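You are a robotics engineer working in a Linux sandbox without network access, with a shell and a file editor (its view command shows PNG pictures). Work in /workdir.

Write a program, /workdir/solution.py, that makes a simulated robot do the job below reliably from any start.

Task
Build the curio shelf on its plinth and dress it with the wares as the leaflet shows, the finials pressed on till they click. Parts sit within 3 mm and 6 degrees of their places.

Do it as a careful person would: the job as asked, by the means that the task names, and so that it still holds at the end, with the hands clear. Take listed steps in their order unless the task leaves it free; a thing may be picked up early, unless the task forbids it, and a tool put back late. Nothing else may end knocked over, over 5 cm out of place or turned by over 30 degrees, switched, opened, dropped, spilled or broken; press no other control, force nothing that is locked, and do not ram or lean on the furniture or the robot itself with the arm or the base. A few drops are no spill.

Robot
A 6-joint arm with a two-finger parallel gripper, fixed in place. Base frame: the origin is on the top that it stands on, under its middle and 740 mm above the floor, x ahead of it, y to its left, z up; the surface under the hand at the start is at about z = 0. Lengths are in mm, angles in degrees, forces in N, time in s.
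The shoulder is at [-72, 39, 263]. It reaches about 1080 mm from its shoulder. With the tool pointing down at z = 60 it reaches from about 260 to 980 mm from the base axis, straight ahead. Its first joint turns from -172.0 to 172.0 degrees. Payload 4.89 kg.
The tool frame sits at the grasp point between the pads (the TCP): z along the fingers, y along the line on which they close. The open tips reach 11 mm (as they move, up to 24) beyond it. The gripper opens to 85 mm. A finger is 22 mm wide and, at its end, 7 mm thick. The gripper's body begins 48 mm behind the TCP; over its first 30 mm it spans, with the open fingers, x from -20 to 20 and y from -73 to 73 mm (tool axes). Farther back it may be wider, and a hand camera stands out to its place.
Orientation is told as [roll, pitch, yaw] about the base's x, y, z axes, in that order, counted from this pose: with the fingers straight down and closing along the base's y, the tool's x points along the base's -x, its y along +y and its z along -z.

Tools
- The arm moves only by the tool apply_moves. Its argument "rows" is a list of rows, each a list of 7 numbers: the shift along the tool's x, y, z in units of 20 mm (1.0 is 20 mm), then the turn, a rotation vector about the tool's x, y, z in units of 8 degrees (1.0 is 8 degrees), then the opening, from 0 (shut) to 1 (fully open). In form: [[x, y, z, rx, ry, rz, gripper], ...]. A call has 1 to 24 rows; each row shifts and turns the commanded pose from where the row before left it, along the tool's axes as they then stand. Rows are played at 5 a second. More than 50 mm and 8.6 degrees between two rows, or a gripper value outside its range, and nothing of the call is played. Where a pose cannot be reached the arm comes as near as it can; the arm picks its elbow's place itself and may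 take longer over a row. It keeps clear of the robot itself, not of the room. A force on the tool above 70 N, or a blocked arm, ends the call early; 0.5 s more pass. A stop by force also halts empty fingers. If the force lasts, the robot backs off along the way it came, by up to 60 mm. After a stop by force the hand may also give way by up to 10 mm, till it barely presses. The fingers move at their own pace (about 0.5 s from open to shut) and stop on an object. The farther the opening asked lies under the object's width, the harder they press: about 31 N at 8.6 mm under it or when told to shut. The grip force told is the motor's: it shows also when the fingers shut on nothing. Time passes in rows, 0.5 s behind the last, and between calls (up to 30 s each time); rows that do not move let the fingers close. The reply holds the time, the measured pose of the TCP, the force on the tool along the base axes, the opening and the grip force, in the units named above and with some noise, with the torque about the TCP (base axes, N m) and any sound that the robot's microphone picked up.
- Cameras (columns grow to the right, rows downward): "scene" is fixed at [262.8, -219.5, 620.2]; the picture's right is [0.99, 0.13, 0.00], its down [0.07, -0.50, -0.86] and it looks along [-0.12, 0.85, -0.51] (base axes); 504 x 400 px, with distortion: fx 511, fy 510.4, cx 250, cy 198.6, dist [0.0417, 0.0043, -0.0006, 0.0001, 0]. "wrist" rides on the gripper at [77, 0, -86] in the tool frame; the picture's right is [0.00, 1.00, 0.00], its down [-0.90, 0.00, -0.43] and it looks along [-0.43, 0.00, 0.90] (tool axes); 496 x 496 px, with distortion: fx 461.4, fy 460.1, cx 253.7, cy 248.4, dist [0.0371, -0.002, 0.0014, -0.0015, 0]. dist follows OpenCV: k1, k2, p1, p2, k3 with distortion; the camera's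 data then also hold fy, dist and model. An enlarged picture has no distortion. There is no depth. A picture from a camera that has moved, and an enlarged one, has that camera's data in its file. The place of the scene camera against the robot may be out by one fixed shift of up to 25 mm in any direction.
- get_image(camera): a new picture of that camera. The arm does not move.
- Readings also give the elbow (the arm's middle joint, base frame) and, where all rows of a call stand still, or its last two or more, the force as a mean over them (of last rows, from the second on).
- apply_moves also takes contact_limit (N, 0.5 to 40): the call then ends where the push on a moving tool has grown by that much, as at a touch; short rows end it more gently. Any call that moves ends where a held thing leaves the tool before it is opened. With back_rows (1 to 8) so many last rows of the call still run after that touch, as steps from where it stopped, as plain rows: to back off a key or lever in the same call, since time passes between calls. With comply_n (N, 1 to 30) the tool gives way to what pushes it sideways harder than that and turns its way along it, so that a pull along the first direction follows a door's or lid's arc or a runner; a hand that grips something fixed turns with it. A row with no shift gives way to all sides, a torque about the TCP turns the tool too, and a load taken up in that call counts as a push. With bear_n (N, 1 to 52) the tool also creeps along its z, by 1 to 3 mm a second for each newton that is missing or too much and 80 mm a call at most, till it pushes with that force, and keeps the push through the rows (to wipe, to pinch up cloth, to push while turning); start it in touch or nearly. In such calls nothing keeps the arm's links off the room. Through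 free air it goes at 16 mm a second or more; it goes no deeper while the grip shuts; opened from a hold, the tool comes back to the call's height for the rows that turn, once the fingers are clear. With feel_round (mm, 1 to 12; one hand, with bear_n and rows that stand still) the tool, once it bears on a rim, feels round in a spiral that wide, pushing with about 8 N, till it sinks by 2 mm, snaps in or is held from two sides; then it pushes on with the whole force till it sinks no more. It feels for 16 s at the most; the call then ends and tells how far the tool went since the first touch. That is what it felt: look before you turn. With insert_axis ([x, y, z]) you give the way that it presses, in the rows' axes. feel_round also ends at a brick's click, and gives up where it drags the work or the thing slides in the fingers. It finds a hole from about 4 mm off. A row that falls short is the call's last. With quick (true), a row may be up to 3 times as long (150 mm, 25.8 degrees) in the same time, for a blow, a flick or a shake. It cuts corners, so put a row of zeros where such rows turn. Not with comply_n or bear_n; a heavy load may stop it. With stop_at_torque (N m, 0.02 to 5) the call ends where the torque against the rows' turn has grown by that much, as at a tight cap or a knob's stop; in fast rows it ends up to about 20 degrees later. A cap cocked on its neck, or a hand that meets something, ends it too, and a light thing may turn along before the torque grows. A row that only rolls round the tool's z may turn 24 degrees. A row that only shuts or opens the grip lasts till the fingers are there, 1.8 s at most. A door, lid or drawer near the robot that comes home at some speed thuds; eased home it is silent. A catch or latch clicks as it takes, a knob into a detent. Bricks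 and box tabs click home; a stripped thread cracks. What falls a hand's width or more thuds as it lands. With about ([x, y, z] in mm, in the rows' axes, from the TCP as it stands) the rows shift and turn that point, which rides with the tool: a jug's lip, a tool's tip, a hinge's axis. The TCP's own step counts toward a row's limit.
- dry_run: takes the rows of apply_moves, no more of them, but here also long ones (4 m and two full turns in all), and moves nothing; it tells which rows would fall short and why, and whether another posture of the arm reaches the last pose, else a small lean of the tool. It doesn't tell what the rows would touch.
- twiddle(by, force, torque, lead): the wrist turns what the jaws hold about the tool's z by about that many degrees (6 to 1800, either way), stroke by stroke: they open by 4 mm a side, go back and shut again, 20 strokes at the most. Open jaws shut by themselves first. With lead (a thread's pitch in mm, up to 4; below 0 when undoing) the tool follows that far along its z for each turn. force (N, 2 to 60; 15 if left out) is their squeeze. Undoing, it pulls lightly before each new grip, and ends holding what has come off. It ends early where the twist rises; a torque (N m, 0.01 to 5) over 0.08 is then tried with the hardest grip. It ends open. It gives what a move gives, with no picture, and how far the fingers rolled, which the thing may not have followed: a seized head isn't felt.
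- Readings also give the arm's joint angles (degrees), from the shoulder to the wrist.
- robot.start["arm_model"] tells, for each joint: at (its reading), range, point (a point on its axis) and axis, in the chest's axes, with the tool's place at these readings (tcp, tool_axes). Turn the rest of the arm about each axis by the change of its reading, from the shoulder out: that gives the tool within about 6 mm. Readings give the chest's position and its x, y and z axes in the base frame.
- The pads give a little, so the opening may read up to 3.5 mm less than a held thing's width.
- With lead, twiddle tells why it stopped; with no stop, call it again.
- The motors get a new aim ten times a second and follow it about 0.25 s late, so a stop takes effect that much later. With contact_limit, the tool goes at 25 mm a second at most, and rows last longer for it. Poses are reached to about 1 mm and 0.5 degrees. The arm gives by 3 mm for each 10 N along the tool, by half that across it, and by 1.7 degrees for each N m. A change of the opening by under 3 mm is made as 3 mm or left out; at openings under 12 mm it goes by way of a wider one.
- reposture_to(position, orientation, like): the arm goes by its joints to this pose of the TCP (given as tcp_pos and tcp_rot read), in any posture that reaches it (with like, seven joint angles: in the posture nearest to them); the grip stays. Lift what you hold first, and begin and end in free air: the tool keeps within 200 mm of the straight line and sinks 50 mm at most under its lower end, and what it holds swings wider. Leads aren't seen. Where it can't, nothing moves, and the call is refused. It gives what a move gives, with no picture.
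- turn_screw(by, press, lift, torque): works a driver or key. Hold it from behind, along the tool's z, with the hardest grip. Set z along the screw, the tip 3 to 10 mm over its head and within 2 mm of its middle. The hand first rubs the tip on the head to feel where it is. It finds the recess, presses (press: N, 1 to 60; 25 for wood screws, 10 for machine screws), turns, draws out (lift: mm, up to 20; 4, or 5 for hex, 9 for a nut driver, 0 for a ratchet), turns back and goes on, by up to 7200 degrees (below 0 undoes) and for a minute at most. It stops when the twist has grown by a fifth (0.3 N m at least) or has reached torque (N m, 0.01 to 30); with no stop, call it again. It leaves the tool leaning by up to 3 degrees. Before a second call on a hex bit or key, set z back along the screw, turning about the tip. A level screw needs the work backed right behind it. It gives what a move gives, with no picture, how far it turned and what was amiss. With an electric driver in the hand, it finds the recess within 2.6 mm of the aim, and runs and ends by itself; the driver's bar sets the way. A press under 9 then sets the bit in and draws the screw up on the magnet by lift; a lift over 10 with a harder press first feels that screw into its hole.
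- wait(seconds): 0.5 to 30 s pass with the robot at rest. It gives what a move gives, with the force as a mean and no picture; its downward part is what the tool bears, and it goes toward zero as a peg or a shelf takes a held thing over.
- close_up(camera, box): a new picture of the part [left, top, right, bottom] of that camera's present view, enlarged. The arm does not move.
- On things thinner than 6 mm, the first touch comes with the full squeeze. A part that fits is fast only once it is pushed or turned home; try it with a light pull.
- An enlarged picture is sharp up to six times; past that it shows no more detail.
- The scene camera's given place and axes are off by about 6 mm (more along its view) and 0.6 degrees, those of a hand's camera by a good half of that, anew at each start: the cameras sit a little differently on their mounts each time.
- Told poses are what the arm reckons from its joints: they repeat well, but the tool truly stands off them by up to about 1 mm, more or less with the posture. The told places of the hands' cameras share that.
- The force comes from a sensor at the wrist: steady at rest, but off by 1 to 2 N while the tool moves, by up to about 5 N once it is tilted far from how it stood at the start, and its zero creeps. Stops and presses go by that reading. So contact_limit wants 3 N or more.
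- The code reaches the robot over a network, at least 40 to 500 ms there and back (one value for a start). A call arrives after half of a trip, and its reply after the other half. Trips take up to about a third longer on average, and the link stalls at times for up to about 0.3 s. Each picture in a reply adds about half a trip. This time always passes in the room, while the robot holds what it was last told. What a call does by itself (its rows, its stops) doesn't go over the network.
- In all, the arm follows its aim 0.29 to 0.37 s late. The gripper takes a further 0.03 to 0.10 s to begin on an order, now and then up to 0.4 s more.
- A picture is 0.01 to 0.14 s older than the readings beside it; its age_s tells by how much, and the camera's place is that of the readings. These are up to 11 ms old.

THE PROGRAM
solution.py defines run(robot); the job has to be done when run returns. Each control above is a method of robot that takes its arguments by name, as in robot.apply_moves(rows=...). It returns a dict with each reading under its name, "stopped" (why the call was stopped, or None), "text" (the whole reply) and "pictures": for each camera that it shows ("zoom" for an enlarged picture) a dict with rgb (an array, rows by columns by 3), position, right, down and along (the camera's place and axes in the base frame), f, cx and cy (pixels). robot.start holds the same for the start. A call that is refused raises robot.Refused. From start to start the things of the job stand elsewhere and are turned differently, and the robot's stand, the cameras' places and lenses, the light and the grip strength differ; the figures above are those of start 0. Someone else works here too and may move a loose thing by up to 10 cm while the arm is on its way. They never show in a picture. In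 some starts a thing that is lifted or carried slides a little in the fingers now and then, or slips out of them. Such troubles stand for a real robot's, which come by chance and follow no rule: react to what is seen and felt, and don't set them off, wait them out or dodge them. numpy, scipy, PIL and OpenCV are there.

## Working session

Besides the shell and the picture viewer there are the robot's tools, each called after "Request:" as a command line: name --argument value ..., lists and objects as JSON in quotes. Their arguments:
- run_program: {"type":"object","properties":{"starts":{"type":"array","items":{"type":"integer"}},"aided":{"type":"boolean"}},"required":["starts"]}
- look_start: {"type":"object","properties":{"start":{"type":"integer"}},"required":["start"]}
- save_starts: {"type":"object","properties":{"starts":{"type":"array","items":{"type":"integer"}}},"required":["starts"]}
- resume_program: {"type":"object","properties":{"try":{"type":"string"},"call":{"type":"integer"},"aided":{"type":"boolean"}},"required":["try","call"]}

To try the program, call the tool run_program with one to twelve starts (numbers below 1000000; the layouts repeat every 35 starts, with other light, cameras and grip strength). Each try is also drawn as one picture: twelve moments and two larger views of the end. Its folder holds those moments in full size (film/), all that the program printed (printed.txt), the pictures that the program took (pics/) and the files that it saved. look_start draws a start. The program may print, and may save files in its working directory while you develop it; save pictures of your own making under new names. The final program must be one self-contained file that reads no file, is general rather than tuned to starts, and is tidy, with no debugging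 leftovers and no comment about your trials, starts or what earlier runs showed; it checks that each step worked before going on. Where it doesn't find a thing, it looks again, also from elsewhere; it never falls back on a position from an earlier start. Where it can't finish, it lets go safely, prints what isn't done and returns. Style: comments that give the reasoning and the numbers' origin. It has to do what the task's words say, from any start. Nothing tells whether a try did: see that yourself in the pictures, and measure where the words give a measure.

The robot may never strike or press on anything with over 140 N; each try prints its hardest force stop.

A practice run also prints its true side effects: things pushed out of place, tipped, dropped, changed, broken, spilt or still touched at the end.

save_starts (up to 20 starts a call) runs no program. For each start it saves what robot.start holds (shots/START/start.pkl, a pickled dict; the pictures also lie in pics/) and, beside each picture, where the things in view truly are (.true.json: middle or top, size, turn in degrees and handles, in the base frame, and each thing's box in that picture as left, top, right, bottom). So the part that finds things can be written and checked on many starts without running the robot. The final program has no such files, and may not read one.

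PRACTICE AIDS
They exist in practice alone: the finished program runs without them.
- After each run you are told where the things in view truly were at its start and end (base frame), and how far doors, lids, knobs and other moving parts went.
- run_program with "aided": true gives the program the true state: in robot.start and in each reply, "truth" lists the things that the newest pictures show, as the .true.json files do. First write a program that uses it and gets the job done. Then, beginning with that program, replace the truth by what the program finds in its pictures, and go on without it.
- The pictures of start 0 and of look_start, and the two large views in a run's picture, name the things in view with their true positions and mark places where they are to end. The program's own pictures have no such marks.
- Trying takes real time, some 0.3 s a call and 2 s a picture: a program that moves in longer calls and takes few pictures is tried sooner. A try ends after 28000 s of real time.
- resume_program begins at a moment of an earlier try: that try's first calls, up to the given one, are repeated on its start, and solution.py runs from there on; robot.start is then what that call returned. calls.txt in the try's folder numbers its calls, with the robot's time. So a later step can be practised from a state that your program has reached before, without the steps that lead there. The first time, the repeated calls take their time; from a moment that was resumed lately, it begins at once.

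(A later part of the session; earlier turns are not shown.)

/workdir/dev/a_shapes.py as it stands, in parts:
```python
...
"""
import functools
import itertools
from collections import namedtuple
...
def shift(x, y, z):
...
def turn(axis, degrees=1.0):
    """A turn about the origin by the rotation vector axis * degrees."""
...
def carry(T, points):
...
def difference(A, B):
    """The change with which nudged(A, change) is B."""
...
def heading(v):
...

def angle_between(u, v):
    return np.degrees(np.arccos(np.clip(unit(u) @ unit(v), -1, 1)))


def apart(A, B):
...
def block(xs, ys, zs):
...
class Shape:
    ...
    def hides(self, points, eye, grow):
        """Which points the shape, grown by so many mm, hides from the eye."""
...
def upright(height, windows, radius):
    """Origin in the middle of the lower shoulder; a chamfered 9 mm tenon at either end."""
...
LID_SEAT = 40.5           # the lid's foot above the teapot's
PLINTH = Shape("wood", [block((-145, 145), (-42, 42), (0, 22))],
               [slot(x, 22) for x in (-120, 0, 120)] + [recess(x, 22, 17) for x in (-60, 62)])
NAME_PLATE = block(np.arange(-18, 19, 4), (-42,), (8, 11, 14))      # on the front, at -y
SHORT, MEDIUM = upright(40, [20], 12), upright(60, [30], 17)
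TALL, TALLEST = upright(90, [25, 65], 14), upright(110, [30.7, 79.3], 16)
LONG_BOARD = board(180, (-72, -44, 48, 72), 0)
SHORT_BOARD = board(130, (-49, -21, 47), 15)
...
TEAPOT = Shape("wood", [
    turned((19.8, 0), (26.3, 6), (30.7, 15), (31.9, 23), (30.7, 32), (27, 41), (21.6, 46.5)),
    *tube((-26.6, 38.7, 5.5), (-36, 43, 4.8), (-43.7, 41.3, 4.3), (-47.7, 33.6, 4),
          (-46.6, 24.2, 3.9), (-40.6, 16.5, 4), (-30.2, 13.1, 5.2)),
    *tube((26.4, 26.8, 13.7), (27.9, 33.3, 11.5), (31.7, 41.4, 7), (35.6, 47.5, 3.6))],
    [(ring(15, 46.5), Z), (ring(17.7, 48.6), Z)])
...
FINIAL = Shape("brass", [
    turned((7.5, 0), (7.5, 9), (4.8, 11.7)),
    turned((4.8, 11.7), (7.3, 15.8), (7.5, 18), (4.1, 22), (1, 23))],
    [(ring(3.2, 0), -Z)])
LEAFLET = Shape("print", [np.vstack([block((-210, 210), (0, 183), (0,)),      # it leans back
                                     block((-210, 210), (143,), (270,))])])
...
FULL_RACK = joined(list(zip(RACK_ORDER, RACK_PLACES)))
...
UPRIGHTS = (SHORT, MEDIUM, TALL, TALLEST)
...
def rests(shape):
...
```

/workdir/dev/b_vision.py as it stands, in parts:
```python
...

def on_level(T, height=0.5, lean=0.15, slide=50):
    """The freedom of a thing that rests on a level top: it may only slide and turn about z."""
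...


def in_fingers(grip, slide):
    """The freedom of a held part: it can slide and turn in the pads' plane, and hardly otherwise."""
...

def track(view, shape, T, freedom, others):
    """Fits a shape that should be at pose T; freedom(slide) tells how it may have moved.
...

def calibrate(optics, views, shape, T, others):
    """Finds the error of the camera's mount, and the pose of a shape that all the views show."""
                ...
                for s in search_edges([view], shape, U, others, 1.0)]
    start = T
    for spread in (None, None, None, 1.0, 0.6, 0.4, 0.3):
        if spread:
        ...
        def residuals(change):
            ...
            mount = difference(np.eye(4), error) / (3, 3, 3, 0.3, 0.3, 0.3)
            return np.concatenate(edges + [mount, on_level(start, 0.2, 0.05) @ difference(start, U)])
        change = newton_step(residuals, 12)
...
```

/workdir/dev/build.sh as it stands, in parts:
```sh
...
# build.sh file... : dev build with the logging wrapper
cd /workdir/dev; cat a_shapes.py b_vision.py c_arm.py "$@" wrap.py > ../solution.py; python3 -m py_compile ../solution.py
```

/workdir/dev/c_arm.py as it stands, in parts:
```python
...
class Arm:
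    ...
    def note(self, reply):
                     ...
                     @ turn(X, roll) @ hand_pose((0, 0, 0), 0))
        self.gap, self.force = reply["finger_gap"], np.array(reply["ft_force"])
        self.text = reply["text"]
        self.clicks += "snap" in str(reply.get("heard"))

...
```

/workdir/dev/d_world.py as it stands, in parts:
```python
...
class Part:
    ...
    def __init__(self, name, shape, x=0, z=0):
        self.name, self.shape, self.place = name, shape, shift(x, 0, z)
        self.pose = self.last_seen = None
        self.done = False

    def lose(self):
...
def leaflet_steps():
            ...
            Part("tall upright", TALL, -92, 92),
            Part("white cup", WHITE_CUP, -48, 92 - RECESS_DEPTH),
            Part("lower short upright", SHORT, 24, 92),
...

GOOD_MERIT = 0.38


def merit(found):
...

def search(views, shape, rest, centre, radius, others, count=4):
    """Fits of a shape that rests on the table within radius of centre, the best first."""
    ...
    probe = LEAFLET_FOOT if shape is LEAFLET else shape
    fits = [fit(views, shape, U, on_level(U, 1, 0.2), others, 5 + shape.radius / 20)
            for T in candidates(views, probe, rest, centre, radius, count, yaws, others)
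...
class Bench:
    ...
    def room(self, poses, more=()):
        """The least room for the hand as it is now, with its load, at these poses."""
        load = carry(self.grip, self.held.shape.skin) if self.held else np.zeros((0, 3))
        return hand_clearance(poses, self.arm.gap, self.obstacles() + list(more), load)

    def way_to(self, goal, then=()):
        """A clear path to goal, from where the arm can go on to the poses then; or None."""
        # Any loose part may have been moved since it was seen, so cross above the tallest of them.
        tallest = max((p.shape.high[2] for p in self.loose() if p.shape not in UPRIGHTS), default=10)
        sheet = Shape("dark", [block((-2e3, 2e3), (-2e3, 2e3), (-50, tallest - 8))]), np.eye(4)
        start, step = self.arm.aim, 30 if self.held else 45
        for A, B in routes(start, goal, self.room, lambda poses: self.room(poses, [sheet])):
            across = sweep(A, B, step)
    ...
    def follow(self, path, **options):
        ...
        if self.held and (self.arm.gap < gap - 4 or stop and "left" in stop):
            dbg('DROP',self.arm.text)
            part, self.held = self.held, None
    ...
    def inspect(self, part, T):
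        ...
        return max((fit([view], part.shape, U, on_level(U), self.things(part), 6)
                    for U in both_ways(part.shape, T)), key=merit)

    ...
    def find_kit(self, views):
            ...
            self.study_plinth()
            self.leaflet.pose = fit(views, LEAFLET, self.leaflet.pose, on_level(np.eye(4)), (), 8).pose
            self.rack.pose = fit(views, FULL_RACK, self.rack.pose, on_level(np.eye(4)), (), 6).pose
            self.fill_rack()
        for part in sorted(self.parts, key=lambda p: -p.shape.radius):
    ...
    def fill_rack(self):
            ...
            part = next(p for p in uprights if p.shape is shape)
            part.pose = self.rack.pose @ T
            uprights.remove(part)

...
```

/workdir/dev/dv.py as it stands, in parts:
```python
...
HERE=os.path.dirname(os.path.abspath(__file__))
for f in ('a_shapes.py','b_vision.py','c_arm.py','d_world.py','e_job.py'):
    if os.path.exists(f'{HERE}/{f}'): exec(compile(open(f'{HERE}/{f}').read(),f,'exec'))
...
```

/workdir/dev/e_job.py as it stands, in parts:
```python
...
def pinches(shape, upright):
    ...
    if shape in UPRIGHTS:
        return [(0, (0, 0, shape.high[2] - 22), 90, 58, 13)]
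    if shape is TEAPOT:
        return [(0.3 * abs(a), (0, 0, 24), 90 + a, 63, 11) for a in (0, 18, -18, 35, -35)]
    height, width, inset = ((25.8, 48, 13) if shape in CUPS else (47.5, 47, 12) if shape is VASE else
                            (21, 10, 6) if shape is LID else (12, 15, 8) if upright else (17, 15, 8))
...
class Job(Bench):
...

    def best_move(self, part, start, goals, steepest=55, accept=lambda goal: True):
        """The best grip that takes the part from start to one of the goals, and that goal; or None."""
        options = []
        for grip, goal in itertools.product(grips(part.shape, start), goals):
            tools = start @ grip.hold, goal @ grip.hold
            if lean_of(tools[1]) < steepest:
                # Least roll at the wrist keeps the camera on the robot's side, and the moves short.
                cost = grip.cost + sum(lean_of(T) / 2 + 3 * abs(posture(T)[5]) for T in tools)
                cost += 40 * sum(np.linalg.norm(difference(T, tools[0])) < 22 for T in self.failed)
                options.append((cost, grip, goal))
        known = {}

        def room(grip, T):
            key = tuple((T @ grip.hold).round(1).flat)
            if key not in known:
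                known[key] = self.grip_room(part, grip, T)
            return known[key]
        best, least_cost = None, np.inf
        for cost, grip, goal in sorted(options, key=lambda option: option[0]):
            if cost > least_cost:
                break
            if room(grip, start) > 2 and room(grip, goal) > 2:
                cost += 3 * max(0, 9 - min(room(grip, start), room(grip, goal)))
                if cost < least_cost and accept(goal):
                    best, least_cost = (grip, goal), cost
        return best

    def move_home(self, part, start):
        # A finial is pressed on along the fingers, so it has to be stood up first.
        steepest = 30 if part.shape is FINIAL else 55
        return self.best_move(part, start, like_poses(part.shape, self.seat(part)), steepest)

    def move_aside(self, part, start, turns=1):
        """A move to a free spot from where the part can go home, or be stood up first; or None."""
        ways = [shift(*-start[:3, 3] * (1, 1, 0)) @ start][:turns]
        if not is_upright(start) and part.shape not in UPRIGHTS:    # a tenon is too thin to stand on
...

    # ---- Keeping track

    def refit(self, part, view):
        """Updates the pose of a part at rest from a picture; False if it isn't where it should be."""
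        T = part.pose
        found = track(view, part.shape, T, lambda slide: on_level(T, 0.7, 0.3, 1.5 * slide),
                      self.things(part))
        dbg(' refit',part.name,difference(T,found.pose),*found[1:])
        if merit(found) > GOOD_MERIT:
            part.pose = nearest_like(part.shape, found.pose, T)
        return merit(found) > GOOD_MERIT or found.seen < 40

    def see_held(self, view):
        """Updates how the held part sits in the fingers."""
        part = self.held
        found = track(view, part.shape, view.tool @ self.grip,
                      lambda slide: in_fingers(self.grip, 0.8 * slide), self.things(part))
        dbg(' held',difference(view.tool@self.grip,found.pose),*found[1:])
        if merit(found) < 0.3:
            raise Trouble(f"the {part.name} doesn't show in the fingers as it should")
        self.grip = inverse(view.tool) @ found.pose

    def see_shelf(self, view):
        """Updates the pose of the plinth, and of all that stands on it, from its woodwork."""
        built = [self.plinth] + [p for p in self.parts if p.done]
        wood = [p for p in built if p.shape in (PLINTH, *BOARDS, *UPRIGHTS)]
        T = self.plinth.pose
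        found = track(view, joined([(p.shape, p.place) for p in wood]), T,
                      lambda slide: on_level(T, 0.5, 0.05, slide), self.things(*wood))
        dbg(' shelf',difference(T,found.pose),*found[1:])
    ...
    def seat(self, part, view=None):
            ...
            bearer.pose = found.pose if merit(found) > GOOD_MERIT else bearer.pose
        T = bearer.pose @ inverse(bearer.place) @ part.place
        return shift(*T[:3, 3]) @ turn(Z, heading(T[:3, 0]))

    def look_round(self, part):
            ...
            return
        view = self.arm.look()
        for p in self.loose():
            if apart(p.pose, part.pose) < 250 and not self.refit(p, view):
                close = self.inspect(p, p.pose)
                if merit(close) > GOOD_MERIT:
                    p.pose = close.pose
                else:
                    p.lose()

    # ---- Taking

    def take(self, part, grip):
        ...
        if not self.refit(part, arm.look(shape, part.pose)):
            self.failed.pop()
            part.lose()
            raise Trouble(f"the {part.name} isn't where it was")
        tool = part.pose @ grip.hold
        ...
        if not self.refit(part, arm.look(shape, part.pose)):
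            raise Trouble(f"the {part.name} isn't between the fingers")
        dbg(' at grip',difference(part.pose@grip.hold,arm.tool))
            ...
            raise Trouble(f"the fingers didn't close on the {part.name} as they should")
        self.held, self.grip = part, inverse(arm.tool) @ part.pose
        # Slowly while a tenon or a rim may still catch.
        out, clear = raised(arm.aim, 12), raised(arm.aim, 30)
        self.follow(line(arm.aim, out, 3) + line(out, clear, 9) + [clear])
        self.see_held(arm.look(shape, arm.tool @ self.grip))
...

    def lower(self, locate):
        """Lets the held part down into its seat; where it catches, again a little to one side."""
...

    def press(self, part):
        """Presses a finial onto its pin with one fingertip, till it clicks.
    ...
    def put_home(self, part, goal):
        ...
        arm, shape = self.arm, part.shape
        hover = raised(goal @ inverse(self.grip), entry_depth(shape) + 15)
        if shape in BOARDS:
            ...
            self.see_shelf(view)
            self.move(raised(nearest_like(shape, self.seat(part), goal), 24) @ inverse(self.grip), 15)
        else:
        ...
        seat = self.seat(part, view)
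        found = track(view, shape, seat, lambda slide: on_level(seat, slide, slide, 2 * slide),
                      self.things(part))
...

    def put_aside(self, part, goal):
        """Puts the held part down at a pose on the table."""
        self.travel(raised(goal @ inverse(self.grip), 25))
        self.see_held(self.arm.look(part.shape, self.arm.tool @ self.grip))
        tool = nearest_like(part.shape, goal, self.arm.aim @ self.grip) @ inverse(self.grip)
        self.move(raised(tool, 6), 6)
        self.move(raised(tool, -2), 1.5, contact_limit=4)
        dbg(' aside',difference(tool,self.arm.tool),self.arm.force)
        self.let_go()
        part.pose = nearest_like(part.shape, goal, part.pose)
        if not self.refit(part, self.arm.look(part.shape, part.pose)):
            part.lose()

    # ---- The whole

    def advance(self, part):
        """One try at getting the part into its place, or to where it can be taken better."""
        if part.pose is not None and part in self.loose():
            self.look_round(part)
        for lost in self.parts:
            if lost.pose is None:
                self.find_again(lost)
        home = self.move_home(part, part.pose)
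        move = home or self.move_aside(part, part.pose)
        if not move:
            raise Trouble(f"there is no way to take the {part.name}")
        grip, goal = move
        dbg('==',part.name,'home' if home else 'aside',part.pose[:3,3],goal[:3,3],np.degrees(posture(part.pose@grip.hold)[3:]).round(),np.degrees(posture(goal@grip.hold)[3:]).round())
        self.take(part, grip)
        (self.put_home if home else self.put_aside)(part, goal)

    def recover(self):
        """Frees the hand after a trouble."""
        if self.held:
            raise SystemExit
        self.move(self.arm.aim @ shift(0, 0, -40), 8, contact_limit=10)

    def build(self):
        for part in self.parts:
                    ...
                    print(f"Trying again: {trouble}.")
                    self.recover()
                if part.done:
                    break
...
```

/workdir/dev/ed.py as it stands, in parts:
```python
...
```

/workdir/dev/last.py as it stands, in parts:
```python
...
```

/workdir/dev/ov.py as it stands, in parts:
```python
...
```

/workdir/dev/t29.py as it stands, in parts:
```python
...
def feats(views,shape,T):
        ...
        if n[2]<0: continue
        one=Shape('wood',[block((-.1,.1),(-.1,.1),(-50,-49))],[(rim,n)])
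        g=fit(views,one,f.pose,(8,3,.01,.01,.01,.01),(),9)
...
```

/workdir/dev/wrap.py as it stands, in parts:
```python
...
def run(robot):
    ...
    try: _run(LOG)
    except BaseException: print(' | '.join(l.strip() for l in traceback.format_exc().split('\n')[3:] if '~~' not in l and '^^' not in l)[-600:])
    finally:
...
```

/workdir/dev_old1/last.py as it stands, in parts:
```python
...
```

```bash
cd /workdir/dev; sed -i 's/block((-.1,.1),(-.1,.1),(-50,-49))\],\[(rim,n)\])/block((-.1,.1),(-.1,.1),(-50,-49))],[(rim,n)]); one.core=np.zeros((1,3))/' t29.py; python3 t29.py 030
```

```text
0_start0 plinth -120.2/-0.1(1.0) -0.0/-0.1(1.0) 120.1/-0.1(1.0) R-60.3/0.0(0.8) R62.0/-0.3(0.8)
         long -72.0/-0.0(1.0) -44.0/0.0(1.0) 48.1/0.0(1.0) 72.1/0.0(1.0) R4.1/0.0(1.0)
         short -49.1/0.1(1.0) -21.1/0.1(1.0) 47.0/0.1(1.0) R15.0/-0.0(0.9)
         top -72.1/-0.1(1.0) 72.2/-0.0(1.0) R-0.0/0.0(1.0)
0_start1 plinth -121.3/-0.0(0.9) -0.1/0.0(0.9) 121.3/-0.2(0.9) R-60.5/-0.0(0.8) R62.3/-0.1(0.8)
         long -72.1/0.1(1.0) -44.1/0.0(1.0) 48.0/-0.0(1.0) 72.0/-0.0(1.0) R3.9/-0.1(1.0)
         short -49.1/0.3(1.0) -21.0/0.3(1.0) 47.1/0.2(1.0) R15.1/0.1(0.9)
         top -72.2/-0.1(0.9) 72.4/-0.1(1.0) R0.2/-0.0(1.0)
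0_start2 plinth -120.2/0.0(1.0) -0.1/0.1(1.0) 120.3/0.1(1.0) R-60.4/-0.2(0.8) R62.2/-0.2(0.8)
         long -72.2/0.2(1.0) -44.1/0.1(1.0) 48.1/0.1(1.0) 72.1/0.0(1.0) R4.0/-0.1(1.0)
         short -49.2/-0.1(1.0) -21.1/-0.1(1.0) 47.1/0.0(1.0) R15.1/-0.2(0.9)
         top -71.9/0.1(1.0) 74.6/0.1(0.7) R0.5/0.2(0.9)
0_start3 plinth -120.2/-0.0(1.0) -0.0/-0.0(1.0) 120.1/-0.0(1.0) R-60.2/0.2(0.8) R61.9/-0.4(0.8)
         long -72.3/0.1(0.9) -44.1/-0.0(1.0) 48.0/0.0(1.0) 72.1/-0.0(1.0) R4.0/-0.0(1.0)
         short -49.0/-0.1(1.0) -21.0/-0.1(1.0) 47.0/-0.0(1.0) R14.9/0.1(0.9)
         top -72.2/0.0(1.0) 72.1/0.1(1.0) R0.0/-0.1(0.9)
0_start4 plinth -120.1/-0.1(1.0) 0.1/-0.0(1.0) 120.1/-0.1(1.0) R-60.0/0.1(0.9) R62.4/0.1(0.8)
         long -72.0/0.3(0.7) -44.2/0.1(1.0) 48.0/0.0(1.0) 72.0/0.0(1.0) R4.0/-0.1(0.9)
         short -49.1/0.3(1.0) -21.0/0.0(1.0) 47.1/0.0(1.0) R15.1/-0.1(0.9)
         top -71.9/-0.1(1.0) 72.7/-0.0(1.0) R0.5/0.1(0.8)
0_start5 plinth -120.2/-0.0(1.0) 0.0/-0.1(1.0) 120.1/0.1(1.0) R-60.4/0.2(0.8) R61.9/0.2(0.8)
         long -72.3/-0.1(1.0) -44.1/-0.1(1.0) 48.1/0.0(1.0) 72.1/-0.0(1.0) R3.9/-0.1(1.0)
         short -49.1/-0.0(1.0) -21.0/-0.1(1.0) 47.1/-0.0(1.0) R15.1/-0.2(0.9)
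         top -72.2/0.0(1.0) 72.1/0.1(0.9) R-0.1/-0.0(0.9)
```

```bash
cd /workdir/dev; for s in 0 1 2 3 4 5; do grep -h "mount" ../runs/030_start$s/trace.txt | cut -c1-150; grep -h "find.*close" ../runs/030_start$s/trace.txt | sed 's/.*close//' | awk '{gsub(/[\[\]]/," "); printf "%s ", $3}'; echo; done; head -30 ../runs/030_start1/trace.txt | cut -c1-150; python3 last.py 030_start1 1:75
```

```text
[44] mount [ 1.79 -2.84 -0.24  0.05 -0.13  0.01] plate 0.99520016 0.0 4 offset [-0.77 -0.03 -0.58]
-0.64 -0.45 -0.58 -0.45 0.01 -0.68 0.01 -0.94 0. 7.36 7.6 
[39] mount [ 0.98  1.85 -2.22 -0.29 -0.24 -0.02] plate 0.50 0.9753171 4 offset [-1.01 -0.53 -0.33]
0.24 -0.17 -0.71 -0.15 0.05 0.64 1.4 0.46 -0.02 7.5 7.43 
[39] mount [ 2.29  2.72  1.54  0.11 -0.1  -0.02] plate 0.99205166 0.0042359233 4 offset [-0.56 -0.8  -0.57]
1.4 1.57 0.47 0.04 -0.53 0.85 0.11 -0.22 0.02 7.52 7.52 
[44] mount [-1.15  1.68 -0.67  0.01  0.17  0.15] plate 0.9891839 0.0 4 offset [ 0.14  1.22 -0.35]
0.76 1.01 0.32 0.14 0.2 0.02 1.22 0.87 0.13 7.47 7.84 
[39] mount [ 1.05 -0.14 -0.74 -0.29  0.13 -0.04] plate 0.9508429 0.0 4 offset [-0.4   0.82 -0.6 ]
-0.21 -0.13 -0.4 -0.2 -0.35 -0.2 0.72 -0.2 0.01 7.4 7.71 0.12 
[44] mount [ 3.17 -0.88  1.35 -0.02  0.05 -0.03] plate 1.0 0.0047814846 4 offset [-1.14 -0.77 -0.56]
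-0.69 -0.43 -0.51 -0.59 -0.7 -0.89 -0.49 -1.47 0.02 7.47 7.49 
[26] table [[-115.0, -1015.0], [680.0, -1015.0], [680.0, 100.0], [-115.0, 100.0]] [[0.0, -1015.0], [680.0, 0.0]]
[26] find wood [0.87, 0.53, 0.23]
[26] find print [0.82, 0.35, 0.26]
[26] find wood [0.71, 0.44, 0.38]
[39] mount [ 0.98  1.85 -2.22 -0.29 -0.24 -0.02] plate 0.50 0.9753171 4 offset [-1.01 -0.53 -0.33]
[43] find top board [ 416. -596.] 0.87 close [ 415.69 -595.28    0.24] -96.97 0.90 0.9614249 1088.58
[46] find long board [ 382. -826.] 0.82 close [ 381.58 -826.45   -0.17] -85.41 0.82 0.9650997 907.36
[49] find short board [ 517. -881.] 0.96 close [ 515.54 -881.84   -0.71] -31.65 0.99 0.9833387 690.95
[52] find teapot [ 224. -781.] 0.49 close [ 223.94 -780.18   -0.15] -12.44 0.72 0.96235913 491.10
[55] find vase [ 302. -248.] 0.73 close [ 300.3  -246.62    0.05] 3.41 0.79 0.9472037 199.72
[58] find red cup [ 249. -464.] 0.75 close [ 249.44 -463.86    0.64] 3.90 0.99 0.9206442 314.48
[61] find white cup [ 267. -363.] 0.85 close [ 267.35 -361.52    1.4 ] 2.90 0.91 0.9800569 314.69
[64] find blue cup [  33. -464.] 0.81 close [  34.81 -462.48    0.46] -6.89 0.92 0.8628563 292.05
[67] find lid [ 307. -694.] 0.66 close [ 306.26 -694.4    -0.02] -0.56 0.88 0.9927716 133.74
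[70] find left finial [ 231. -946.] 0.95 close [ 230.31 -946.23    7.5 ] -11.50 1.00 1.0 74.35
[73] find right finial [  50. -852.] 0.91 close [  54.71 -833.46    7.43] 72.54 0.92 0.9875055 108.11
[73] == left medium upright home [ 413.89 -304.23   21.09] [ 182.39 -625.66   19.7 ] [ 0. 90. 45.] [ -0.  90. -85.]
[76]  refit left medium upright [-1.95  1.01 -0.53 -0.06 -0.07  0.12] 0.92 1.0 173.78
[79]  refit left medium upright [-0.  0.  0. -0.  0.  0.] 0.00 0.00 0.00
[79]  at grip [-0.07 -0.46 -0.22  0.24  0.27  0.01]
[80]  gap 58.10 58 [ 0.3 -0.2  0.4]
[82]  held [-0.95 -0.06 -0.7  -0.08  0.53  0.07] 0.87 0.992034 154.55
[85]  held [ 1.79  0.02 -0.1   0.03 -1.64  0.1 ] 0.78 0.8711857 328.05
[85]  shelf [ 0.74 -0.09  0.21  0.    0.01  0.  ] 0.74 1.0 386.97
[85]  miss [ 2.17 -0.31 12.18 -0.16 -1.69  0.04]
[87]  held [-0.23  0.1   0.01  0.06  0.18  0.17] 0.79 0.89287084 327.94
[87]  shelf [ 0.14  0.31  0.25 -0.    0.   -0.02] 0.74 1.0 334.52
[87]  miss [ 0.27 -0.    0.35 -0.05  0.11  0.22]
[88] stop stopped in row 6: the force on the tool changed by as much as was asked; the commanded pos [ 180.99 -626.63   85.87] [-0.8  0.1  0.9] 58.10
[88]  down 11.18 [  0.86  -0.48 -11.17  -0.04   0.24  -0.21] [-0.8  0.1  0.9]
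```

```bash
cd /workdir/dev; python3 - <<'E'
from ed import *
sub('a_shapes.py','block((-145, 145), (-42, 42), (0, 22))','block((-145, 145), (-42, 42), (1.3, 22))')
sub('a_shapes.py','upright(60, [30], 17)','upright(60, [30], 18.5)')
sub('a_shapes.py','upright(90, [25, 65], 14), upright(110, [30.7, 79.3], 16)','upright(90, [25, 65], 16), upright(110, [30.7, 79.3], 16.2)')
sub('a_shapes.py','(-72, -44, 48, 72), 0)','(-72, -44, 48, 72), 4)')
sub('d_world.py','WHITE_CUP, -48,','WHITE_CUP, -44,')
E
for s in 0 1 2 3 4 5; do grep -h "find teapot" ../runs/030_start$s/trace.txt; done;  python3 ov.py 030_start1 52 52; python3 - <<'E'
import pickle,glob
L=pickle.load(open('/workdir/runs/030_start5/log.pkl','rb'))
for i in (84,85,94): print(L[i][2]['text'][:900]); print()
E
```

```text
[56] find teapot [521. 721.] 0.67 close [519.04 720.02  -0.45] 78.98 0.67 0.9636032 466.94
[52] find teapot [ 224. -781.] 0.49 close [ 223.94 -780.18   -0.15] -12.44 0.72 0.96235913 491.10
[52] find teapot [ 201. -852.] 0.55 close [ 199.36 -848.74    0.04] 26.28 0.70 0.97061414 483.84
[56] find teapot [ 641. -399.] 0.73 close [ 640.42 -398.44    0.14] -146.96 0.92 0.91167706 486.76
[52] find teapot [  63. -762.] 0.63 close [  62.98 -761.13   -0.2 ] 116.07 0.72 0.9516745 466.46
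[56] find teapot [ 647. -441.] 0.75 close [ 646.31 -440.76   -0.59] 10.44 0.91 0.9665798 479.96
t: 136.5
tcp_pos: [518.3, 63.3, 72.9]
tcp_rot: [0.1, 0.1, -39.9]
ft_force: [-0.9, 0.5, 3.3]
mean force: [-0.59, 0.19, 2.53]
moment: [-0.04, -0.04, 0.02]
finger_gap: 57.9
grasp_force: 33.6
joint angles: [-9.1, 21.4, 0.0, 130.0, 151.3, 89.9, 30.8]
elbow: [214.0, -17.2, 659.3]
joints allow a turn about the tool's z of: [140.0, -200.0]
chest position: [0.0, 0.0, 263.0]
chest axes: [[1.0, 0.0, 0.0], [0.0, 1.0, 0.0], [0.0, 0.0, 1.0]]

t: 138.8
tcp_pos: [519.0, 63.1, 102.3]
tcp_rot: [0.0, 0.1, -39.9]
ft_force: [-0.3, 0.3, -0.1]
moment: [-0.05, -0.06, -0.01]
finger_gap: 57.9
grasp_force: 33.8
joint angles: [-9.0, 17.0, 0.0, 129.0, 146.0, 90.0, 30.9]
elbow: [184.2, -13.1, 668.9]
joints allow a turn about the tool's z of: [140.0, -200.0]
chest position: [0.0, 0.0, 263.0]
chest axes: [[1.0, 0.0, 0.0], [0.0, 1.0, 0.0], [0.0, 0.0, 1.0]]

t: 149.7
tcp_pos: [507.4, -141.1, 84.3]
tcp_rot: [0.3, 0.1, -44.7]
ft_force: [-0.5, 0.3, 1.1]
moment: [-0.02, 0.02, 0.02]
finger_gap: 57.9
grasp_force: 34.1
joint angles: [-34.3, 20.2, 0.0, 128.7, 148.8, 89.7, 10.4]
elbow: [184.9, -76.9, 662.0]
joints allow a turn about the tool's z of: [160.0, -180.0]
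chest position: [0.0, 0.0, 263.0]
chest axes: [[1.0, 0.0, 0.0], [0.0, 1.0, 0.0], [0.0, 0.0, 1.0]]
stopped in row 7: the force on the tool changed by as much as was asked; the commanded pose now lies on the row's line, as far along as the tool got
```

View /workdir/v/a.png

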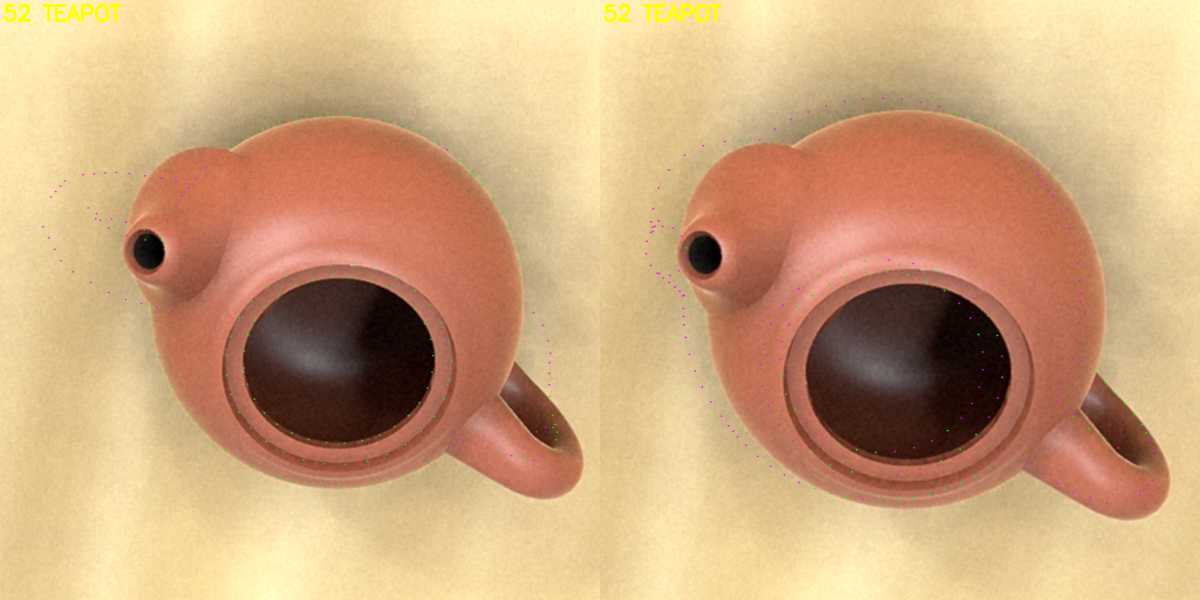

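```bash
cd /workdir/dev; python3 - <<'E'
from ed import *
import pickle
print(pickle.load(open('/workdir/runs/030_start5/log.pkl','rb'))[84][2].keys())
# ---- arm
sub('c_arm.py','''        self.gap, self.force = reply["finger_gap"], np.array(reply["ft_force"])
        self.text = reply["text"]
''','''        self.gap, self.text = reply["finger_gap"], reply["text"]
        self.force = np.array(reply.get("mean force", reply["ft_force"]))
''')
# ---- vision
cut('b_vision.py','def on_level(','def in_fingers(','''def on_level(T, height=0.5, lean=0.15, slide=50, spin=30):
    """The freedom of a thing that rests on a level top: it may only slide and turn about z."""
    freedom = np.array([slide, slide, height, lean, lean, spin])
    return np.diag(1 / freedom) @ np.kron(np.eye(2), T[:3, :3])


''')
cut('b_vision.py','def track(','def calibrate(','''def track(view, shape, T, freedom, others, rivals=()):
    """Fits a shape that should be at pose T; freedom(slide) tells how it may have moved.

    Some changes hardly show, such as the distance of a cup seen from above. So a large one is
    believed only if it fits clearly better than a small one. rivals are poses still farther off.
    """
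    best = fit([view], shape, T, freedom(1), others, 2.5)
    for starts, enough in (([T], 0.88), (rivals, 0.78)):
        if len(starts) and best.support < enough:
            far = max((fit([view], shape, U, freedom(6), others, 10) for U in starts),
                      key=lambda found: found.support * min(found.seen, best.seen / 2))
            best = far if far.support > best.support + 0.1 else best
    return best


''')
sub('b_vision.py','''    start = T
    for spread in (None''','''    start = flat(T)
    for spread in (None''')
sub('b_vision.py','on_level(start, 0.2, 0.05)','on_level(start, 0.3, 0.05)')
sub('a_shapes.py','''def angle_between(''','''def flat(T, z=0.0):
    """T set level, at height z."""
    return shift(T[0, 3], T[1, 3], z) @ turn(Z, heading(T[:3, 0]))


def angle_between(''')
# ---- world
sub('d_world.py','''        self.pose = self.last_seen = None
''','''        self.pose = self.last_seen = None
        self.stand = None       # an upright's place in the rack
''')
sub('d_world.py','''def search(views''','''def rival_poses(shape, T):
    """Poses that a distant picture can't tell from T."""
    if shape is TEAPOT:
        return [T @ turn(Z, yaw) for yaw in range(0, 360, 24)]
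    return both_ways(shape, T)


def search(views''')
sub('d_world.py','for U in both_ways(part.shape, T)), key=merit)','for U in rival_poses(part.shape, T)), key=merit)')
sub('d_world.py','''            self.leaflet.pose = fit(views, LEAFLET, self.leaflet.pose, on_level(np.eye(4)), (), 8).pose
            self.rack.pose = fit(views, FULL_RACK, self.rack.pose, on_level(np.eye(4)), (), 6).pose
''','''            for thing, shape in ((self.leaflet, LEAFLET), (self.rack, FULL_RACK)):
                T = flat(thing.pose)
                thing.pose = fit(views, shape, T, on_level(T, 0.1, 0.03), (), 8).pose
''')
sub('d_world.py','part.pose = self.rack.pose @ T\n','part.pose = part.stand = self.rack.pose @ T\n')
sub('d_world.py','on_level(U, 1, 0.2), others','on_level(U, 0.3, 0.1), others')
sub('d_world.py','''        load = carry(self.grip, self.held.shape.skin) if self.held else np.zeros((0, 3))
        return hand_clearance(poses, self.arm.gap, self.obstacles() + list(more), load)
''','''        load = carry(self.grip, self.held.shape.skin) if self.held else np.zeros((0, 3))
        return hand_clearance(poses, self.arm.gap, self.obstacles() + list(more), load)

    def sight(self, part, T, tool):
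        """The share of the part at pose T that other things leave in sight of the hand's camera."""
        points, eye = carry(T, part.shape.core[:40]), (tool @ MOUNT)[:3, 3]
        hidden = [shape.hides(carry(inverse(U), points), carry(inverse(U), eye), 0)
                  for shape, U in self.things(part)]
        return 1 - np.any(hidden, axis=0).mean()
''')
sub('d_world.py',"dbg('DROP',self.arm.text)","dbg('DROP',self.held.name,stop,self.arm.gap,(self.arm.tool@self.grip)[:3,3])")
sub('d_world.py','''        for A, B in routes(start, goal, self.room, lambda poses: self.room(poses, [sheet])):''',
'''        def room_aloft(poses):
            """A load may sag in the fingers on the way."""
            sagged = [raised(T, -SAG) for T in poses[::2]] if self.held else []
            return self.room(poses + sagged, [sheet])
        for A, B in routes(start, goal, self.room, room_aloft):''')
sub('d_world.py','GOOD_MERIT = 0.38\n','GOOD_MERIT = 0.38\nSAG = 12        # about as far as a part may slide down between the pads at once\n')
# ---- job
cut('e_job.py','    def best_move(','    def move_home(','''    def best_move(self, part, start, goals, steepest=55, accept=lambda goal: True):
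        """The best grip that takes the part from start to one of the goals, and that goal; or None.

        A start of None stands for the grip in which the part is held now.
        """
        choice = ([Grip(0, self.arm.gap, inverse(self.grip))] if start is None
                  else grips(part.shape, start))
        options = []
        for grip, goal in itertools.product(choice, goals):
            ends = [goal] if start is None else [start, goal]
            tools = [T @ grip.hold for T in ends]
            if lean_of(tools[-1]) < steepest:
                # Least roll at the wrist keeps the camera on the robot's side, and the moves short.
                cost = grip.cost + sum(lean_of(T) / 2 + 3 * abs(posture(T)[5]) for T in tools)
                cost += 40 * sum(np.linalg.norm(difference(T, tools[0])) < 22 for T in self.failed)
                options.append((cost, grip, ends))
        known = {}

        def drawback(grip, T):
            """What a tight or hidden place adds to the cost."""
            key = tuple((T @ grip.hold).round(1).flat)
            if key not in known:
                room = self.grip_room(part, grip, T)
                known[key] = np.inf if room < 2 else (
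                    2 * max(0, 9 - room) + 40 * (1 - self.sight(part, T, T @ grip.hold)))
            return known[key]
        best, least_cost = None, np.inf
        for cost, grip, ends in sorted(options, key=lambda option: option[0]):
            for T in ends:
                cost += drawback(grip, T) if cost < least_cost else 0
            if cost < least_cost and accept(ends[-1]):
                best, least_cost = (grip, ends[-1]), cost
        return best

''')
cut('e_job.py','    def move_aside(','    # ---- Keeping track','''    def parking(self, part, rest):
        """Lists of poses in which the part could be put down so, the better lists first."""
        if part.shape in UPRIGHTS and is_upright(rest):     # a tenon is too thin to stand on
            return [like_poses(part.shape, part.stand)]
        return [[shift(*spot) @ turn(Z, yaw) @ rest for yaw in range(0, 360, 30)]
                for spot in self.free_spots(part)]

    def move_aside(self, part, start, turns=1):
        """A move to a free spot from where the part can go home, or be stood up first; or None."""
        ways = [] if is_upright(start) else [np.eye(4)]
        ways += [shift(*-start[:3, 3] * (1, 1, 0)) @ start][:turns]
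        known = {}

        def leads_on(goal):
            key = tuple(goal[:3, 3 if is_spun(part.shape, goal) else slice(None)].round(1).flat)
            if key not in known:
                known[key] = self.move_home(part, goal) or self.move_aside(part, goal, 0)
            return known[key]
        for goals in (goals for rest in ways for goals in self.parking(part, rest)):
            move = self.best_move(part, start, goals, accept=leads_on)
            if move:
                return move
        return None

''')
cut('e_job.py','    def refit(','    def see_shelf(','''    def refit(self, part, view):
        """Updates the pose of a part at rest from a picture; False if it isn't where it should be."""
        T, shape = part.pose, part.shape
        found = track(view, shape, T, lambda slide: on_level(
            T, 0.7, 0.3, 1.5 * slide, np.degrees(1.5 * slide / shape.radius)), self.things(part))
        dbg(' refit',part.name,difference(T,found.pose),*found[1:])
        if merit(found) > GOOD_MERIT:
            part.pose = nearest_like(shape, found.pose, T)
        return merit(found) > GOOD_MERIT or found.seen < 40

    def see_held(self, view):
        """Updates how the held part sits in the fingers: it may have sagged, or swung between the pads."""
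        part, pads = self.held, view.tool @ shift(0, 0, 8)
        T = view.tool @ self.grip
        rivals = [raised(pads @ turn(Y, swing) @ inverse(pads) @ T, -sag)
                  for sag in (0, 7, 14) for swing in (0, -12, 12) if sag or swing]
        found = track(view, part.shape, T, lambda slide: in_fingers(self.grip, 0.8 * slide),
                      self.things(part), rivals)
        dbg(' held',difference(T,found.pose),*found[1:])
        if found.seen < 15:
            return
        if merit(found) < 0.3:
            raise Trouble(f"the {part.name} doesn't show in the fingers as it should")
        self.grip = inverse(view.tool) @ found.pose

''')
sub('e_job.py','on_level(T, 0.5, 0.05, slide), self','on_level(T, 0.5, 0.05, slide, 0.4 * slide), self')
sub('e_job.py','''        T = bearer.pose @ inverse(bearer.place) @ part.place
        return shift(*T[:3, 3]) @ turn(Z, heading(T[:3, 0]))''','''        T = bearer.pose @ inverse(bearer.place) @ part.place
        return flat(T, T[2, 3])''')
cut('e_job.py','        view = self.arm.look()\n        for p in self.loose():','    # ---- Taking','''        view = self.arm.look()
        for p in [p for p in self.loose() if apart(p.pose, part.pose) < 250]:
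            if not self.refit(p, view):
                close = self.inspect(p, p.pose)
                if merit(close) > GOOD_MERIT:
                    p.pose = close.pose
                else:
                    p.lose()

''')
sub('e_job.py','''            raise Trouble(f"the {part.name} isn't between the fingers")''','''            self.failed.pop()
            part.lose()
            raise Trouble(f"the {part.name} isn't between the fingers")''')
sub('e_job.py','''        self.held, self.grip = part, inverse(arm.tool) @ part.pose
''','''        self.held, self.grip = part, inverse(arm.tool) @ part.pose
        if part.stand is not None and apart(part.pose, part.stand) < 10:
            part.stand = part.pose
''')
cut('e_job.py','    def lower(','    def press(','''    def feel_down(self, tool, seated):
        """Lowers the hand to pose tool by feel, giving way where a chamfer leads the part aside.

        Returns whether it got to under seated mm from there. Some 5 N on a board's free end would
        tip it up, so the push is kept under 4 N; the arm gives by about 0.3 mm for each newton.
        """
        arm, heights = self.arm, []
        self.follow([arm.aim] * 3)
        rest = arm.force
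        while len(heights) < 6 or heights[-6] - heights[-1] > 0.5:
            push = arm.force - rest
            heights.append(arm.tool[2, 3] - tool[2, 3])
            if push[2]>1 or np.hypot(*push[:2])>.6: dbg('  feel',heights[-1],tool[:3,:3].T@(arm.tool-tool)[:3,3],tool[:3,:3].T@push)
            if heights[-1] < -1 or heights[-1] < seated and push[2] > 2:
                break
            aside = np.clip(0.35 * push[:2], -0.6, 0.6) * (np.hypot(*push[:2]) > 0.5)
            self.follow([shift(*aside, np.clip(0.4 * (push[2] - 3.8), -1.2, 0.5)) @ arm.aim] * 3)
        dbg(' down',heights[-1],difference(tool,arm.tool),arm.force-rest,len(heights))
        return heights[-1] < seated

    def lower(self, locate):
        """Lets the held part down into its seat; where it catches, again a little to one side."""
        part = self.held
        above = entry_depth(part.shape) + 3
        for dx, dy in ((0, 0), (0, 0), (2, 0), (-2, 0), (0, 2), (0, -2)):
            tool = self.line_up(locate, above) @ self.grip @ shift(dx, dy, 0) @ inverse(self.grip)
            self.move(raised(tool, above), 3)
            # A finial's last millimetres need the firm push.
            if self.feel_down(tool, 4 if part.shape is FINIAL else 2):
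                return
            self.move(raised(self.arm.aim, 10), 3)
        raise Trouble(f"the {part.name} doesn't go into its place")

''')
sub('e_job.py','entry_depth(shape) + 15)','entry_depth(shape) + SAG + 8)')
sub('e_job.py','''            self.move(raised(nearest_like(shape, self.seat(part), goal), 24) @ inverse(self.grip), 15)''','''            seat = nearest_like(shape, self.seat(part), goal)
            self.move(raised(seat, entry_depth(shape) + SAG + 8) @ inverse(self.grip), 15)''')
sub('e_job.py','lambda slide: on_level(seat, slide, slide, 2 * slide),','lambda slide: on_level(seat, slide, slide, 2 * slide, 2 * slide),')
cut('e_job.py','    def put_aside(','    # ---- The whole','''    def put_aside(self, part, goal):
        """Puts the held part down at a pose on the table, or in the rack."""
        arm = self.arm
        self.travel(raised(goal @ inverse(self.grip), 30))
        if goal[2, 3] > 10 and part.shape in UPRIGHTS:
            self.lower(lambda view: goal)
        else:
            with contextlib.suppress(Trouble):      # however it sits, the touch will tell
                self.see_held(arm.look(part.shape, arm.tool @ self.grip))
            tool = nearest_like(part.shape, goal, arm.aim @ self.grip) @ inverse(self.grip)
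            self.follow(line(arm.aim, raised(tool, 6), 4) + line(raised(tool, 6), raised(tool, -2), 1.5),
                        contact_limit=4)
            dbg(' aside',difference(tool,self.arm.tool),self.arm.force)
        self.let_go()
        part.pose = nearest_like(part.shape, goal, part.pose)
        if not self.refit(part, arm.look(part.shape, part.pose)):
            part.lose()

    def put_down(self):
        """Rids the hand of the part that it holds, standing it up if that can be done."""
        part = self.held
        for rest in [np.eye(4)] + rests(part.shape):
            for goals in self.parking(part, rest):
                move = self.best_move(part, None, goals, 62)
                if move:
                    with contextlib.suppress(Trouble):
                        self.put_aside(part, move[1])
                    if not self.held:
                        return
                    self.back_off()
        raise Trouble(f"there is no place to put down the {part.name}")

    def back_off(self):
        """Draws the hand out of whatever it was doing: a load straight up, bare fingers along their line."""
        aim = self.arm.aim
        self.move(raised(aim, 20) if self.held else aim @ shift(0, 0, -45), 5, contact_limit=15)

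''')
sub('e_job.py','''        if part.pose is not None and part in self.loose():
''','''        if self.held:
            self.put_down()
        if part in self.loose():
''')
cut('e_job.py','    def recover(','    def build(','')
sub('e_job.py','''                    self.recover()
''','''                    with contextlib.suppress(Trouble):
                        self.back_off()
''')
sub('a_shapes.py','import functools\n','import contextlib\nimport functools\n')
# deeper grips leave more room for a slide
sub('e_job.py','(0, 0, shape.high[2] - 22), 90, 58, 13)]','(0, 0, shape.high[2] - 22), 90, 58, 19)]')
sub('e_job.py','(0, 0, 24), 90 + a, 63, 11)','(0, 0, 24), 90 + a, 63, 17)')
sub('e_job.py','((25.8, 48, 13) if shape in CUPS else (47.5, 47, 12)','((25.8, 48, 19) if shape in CUPS else (47.5, 47, 18)')
sub('wrap.py',"[-600:])","[-330:])")
E
./build.sh d_world.py e_job.py
```

```text
dict_keys(['stopped', 'text', 't', 'tcp_pos', 'tcp_rot', 'ft_force', 'mean force', 'moment', 'finger_gap', 'grasp_force', 'joint angles', 'elbow', "joints allow a turn about the tool's z of", 'chest position', 'chest axes', 'truth', 'pictures'])
```

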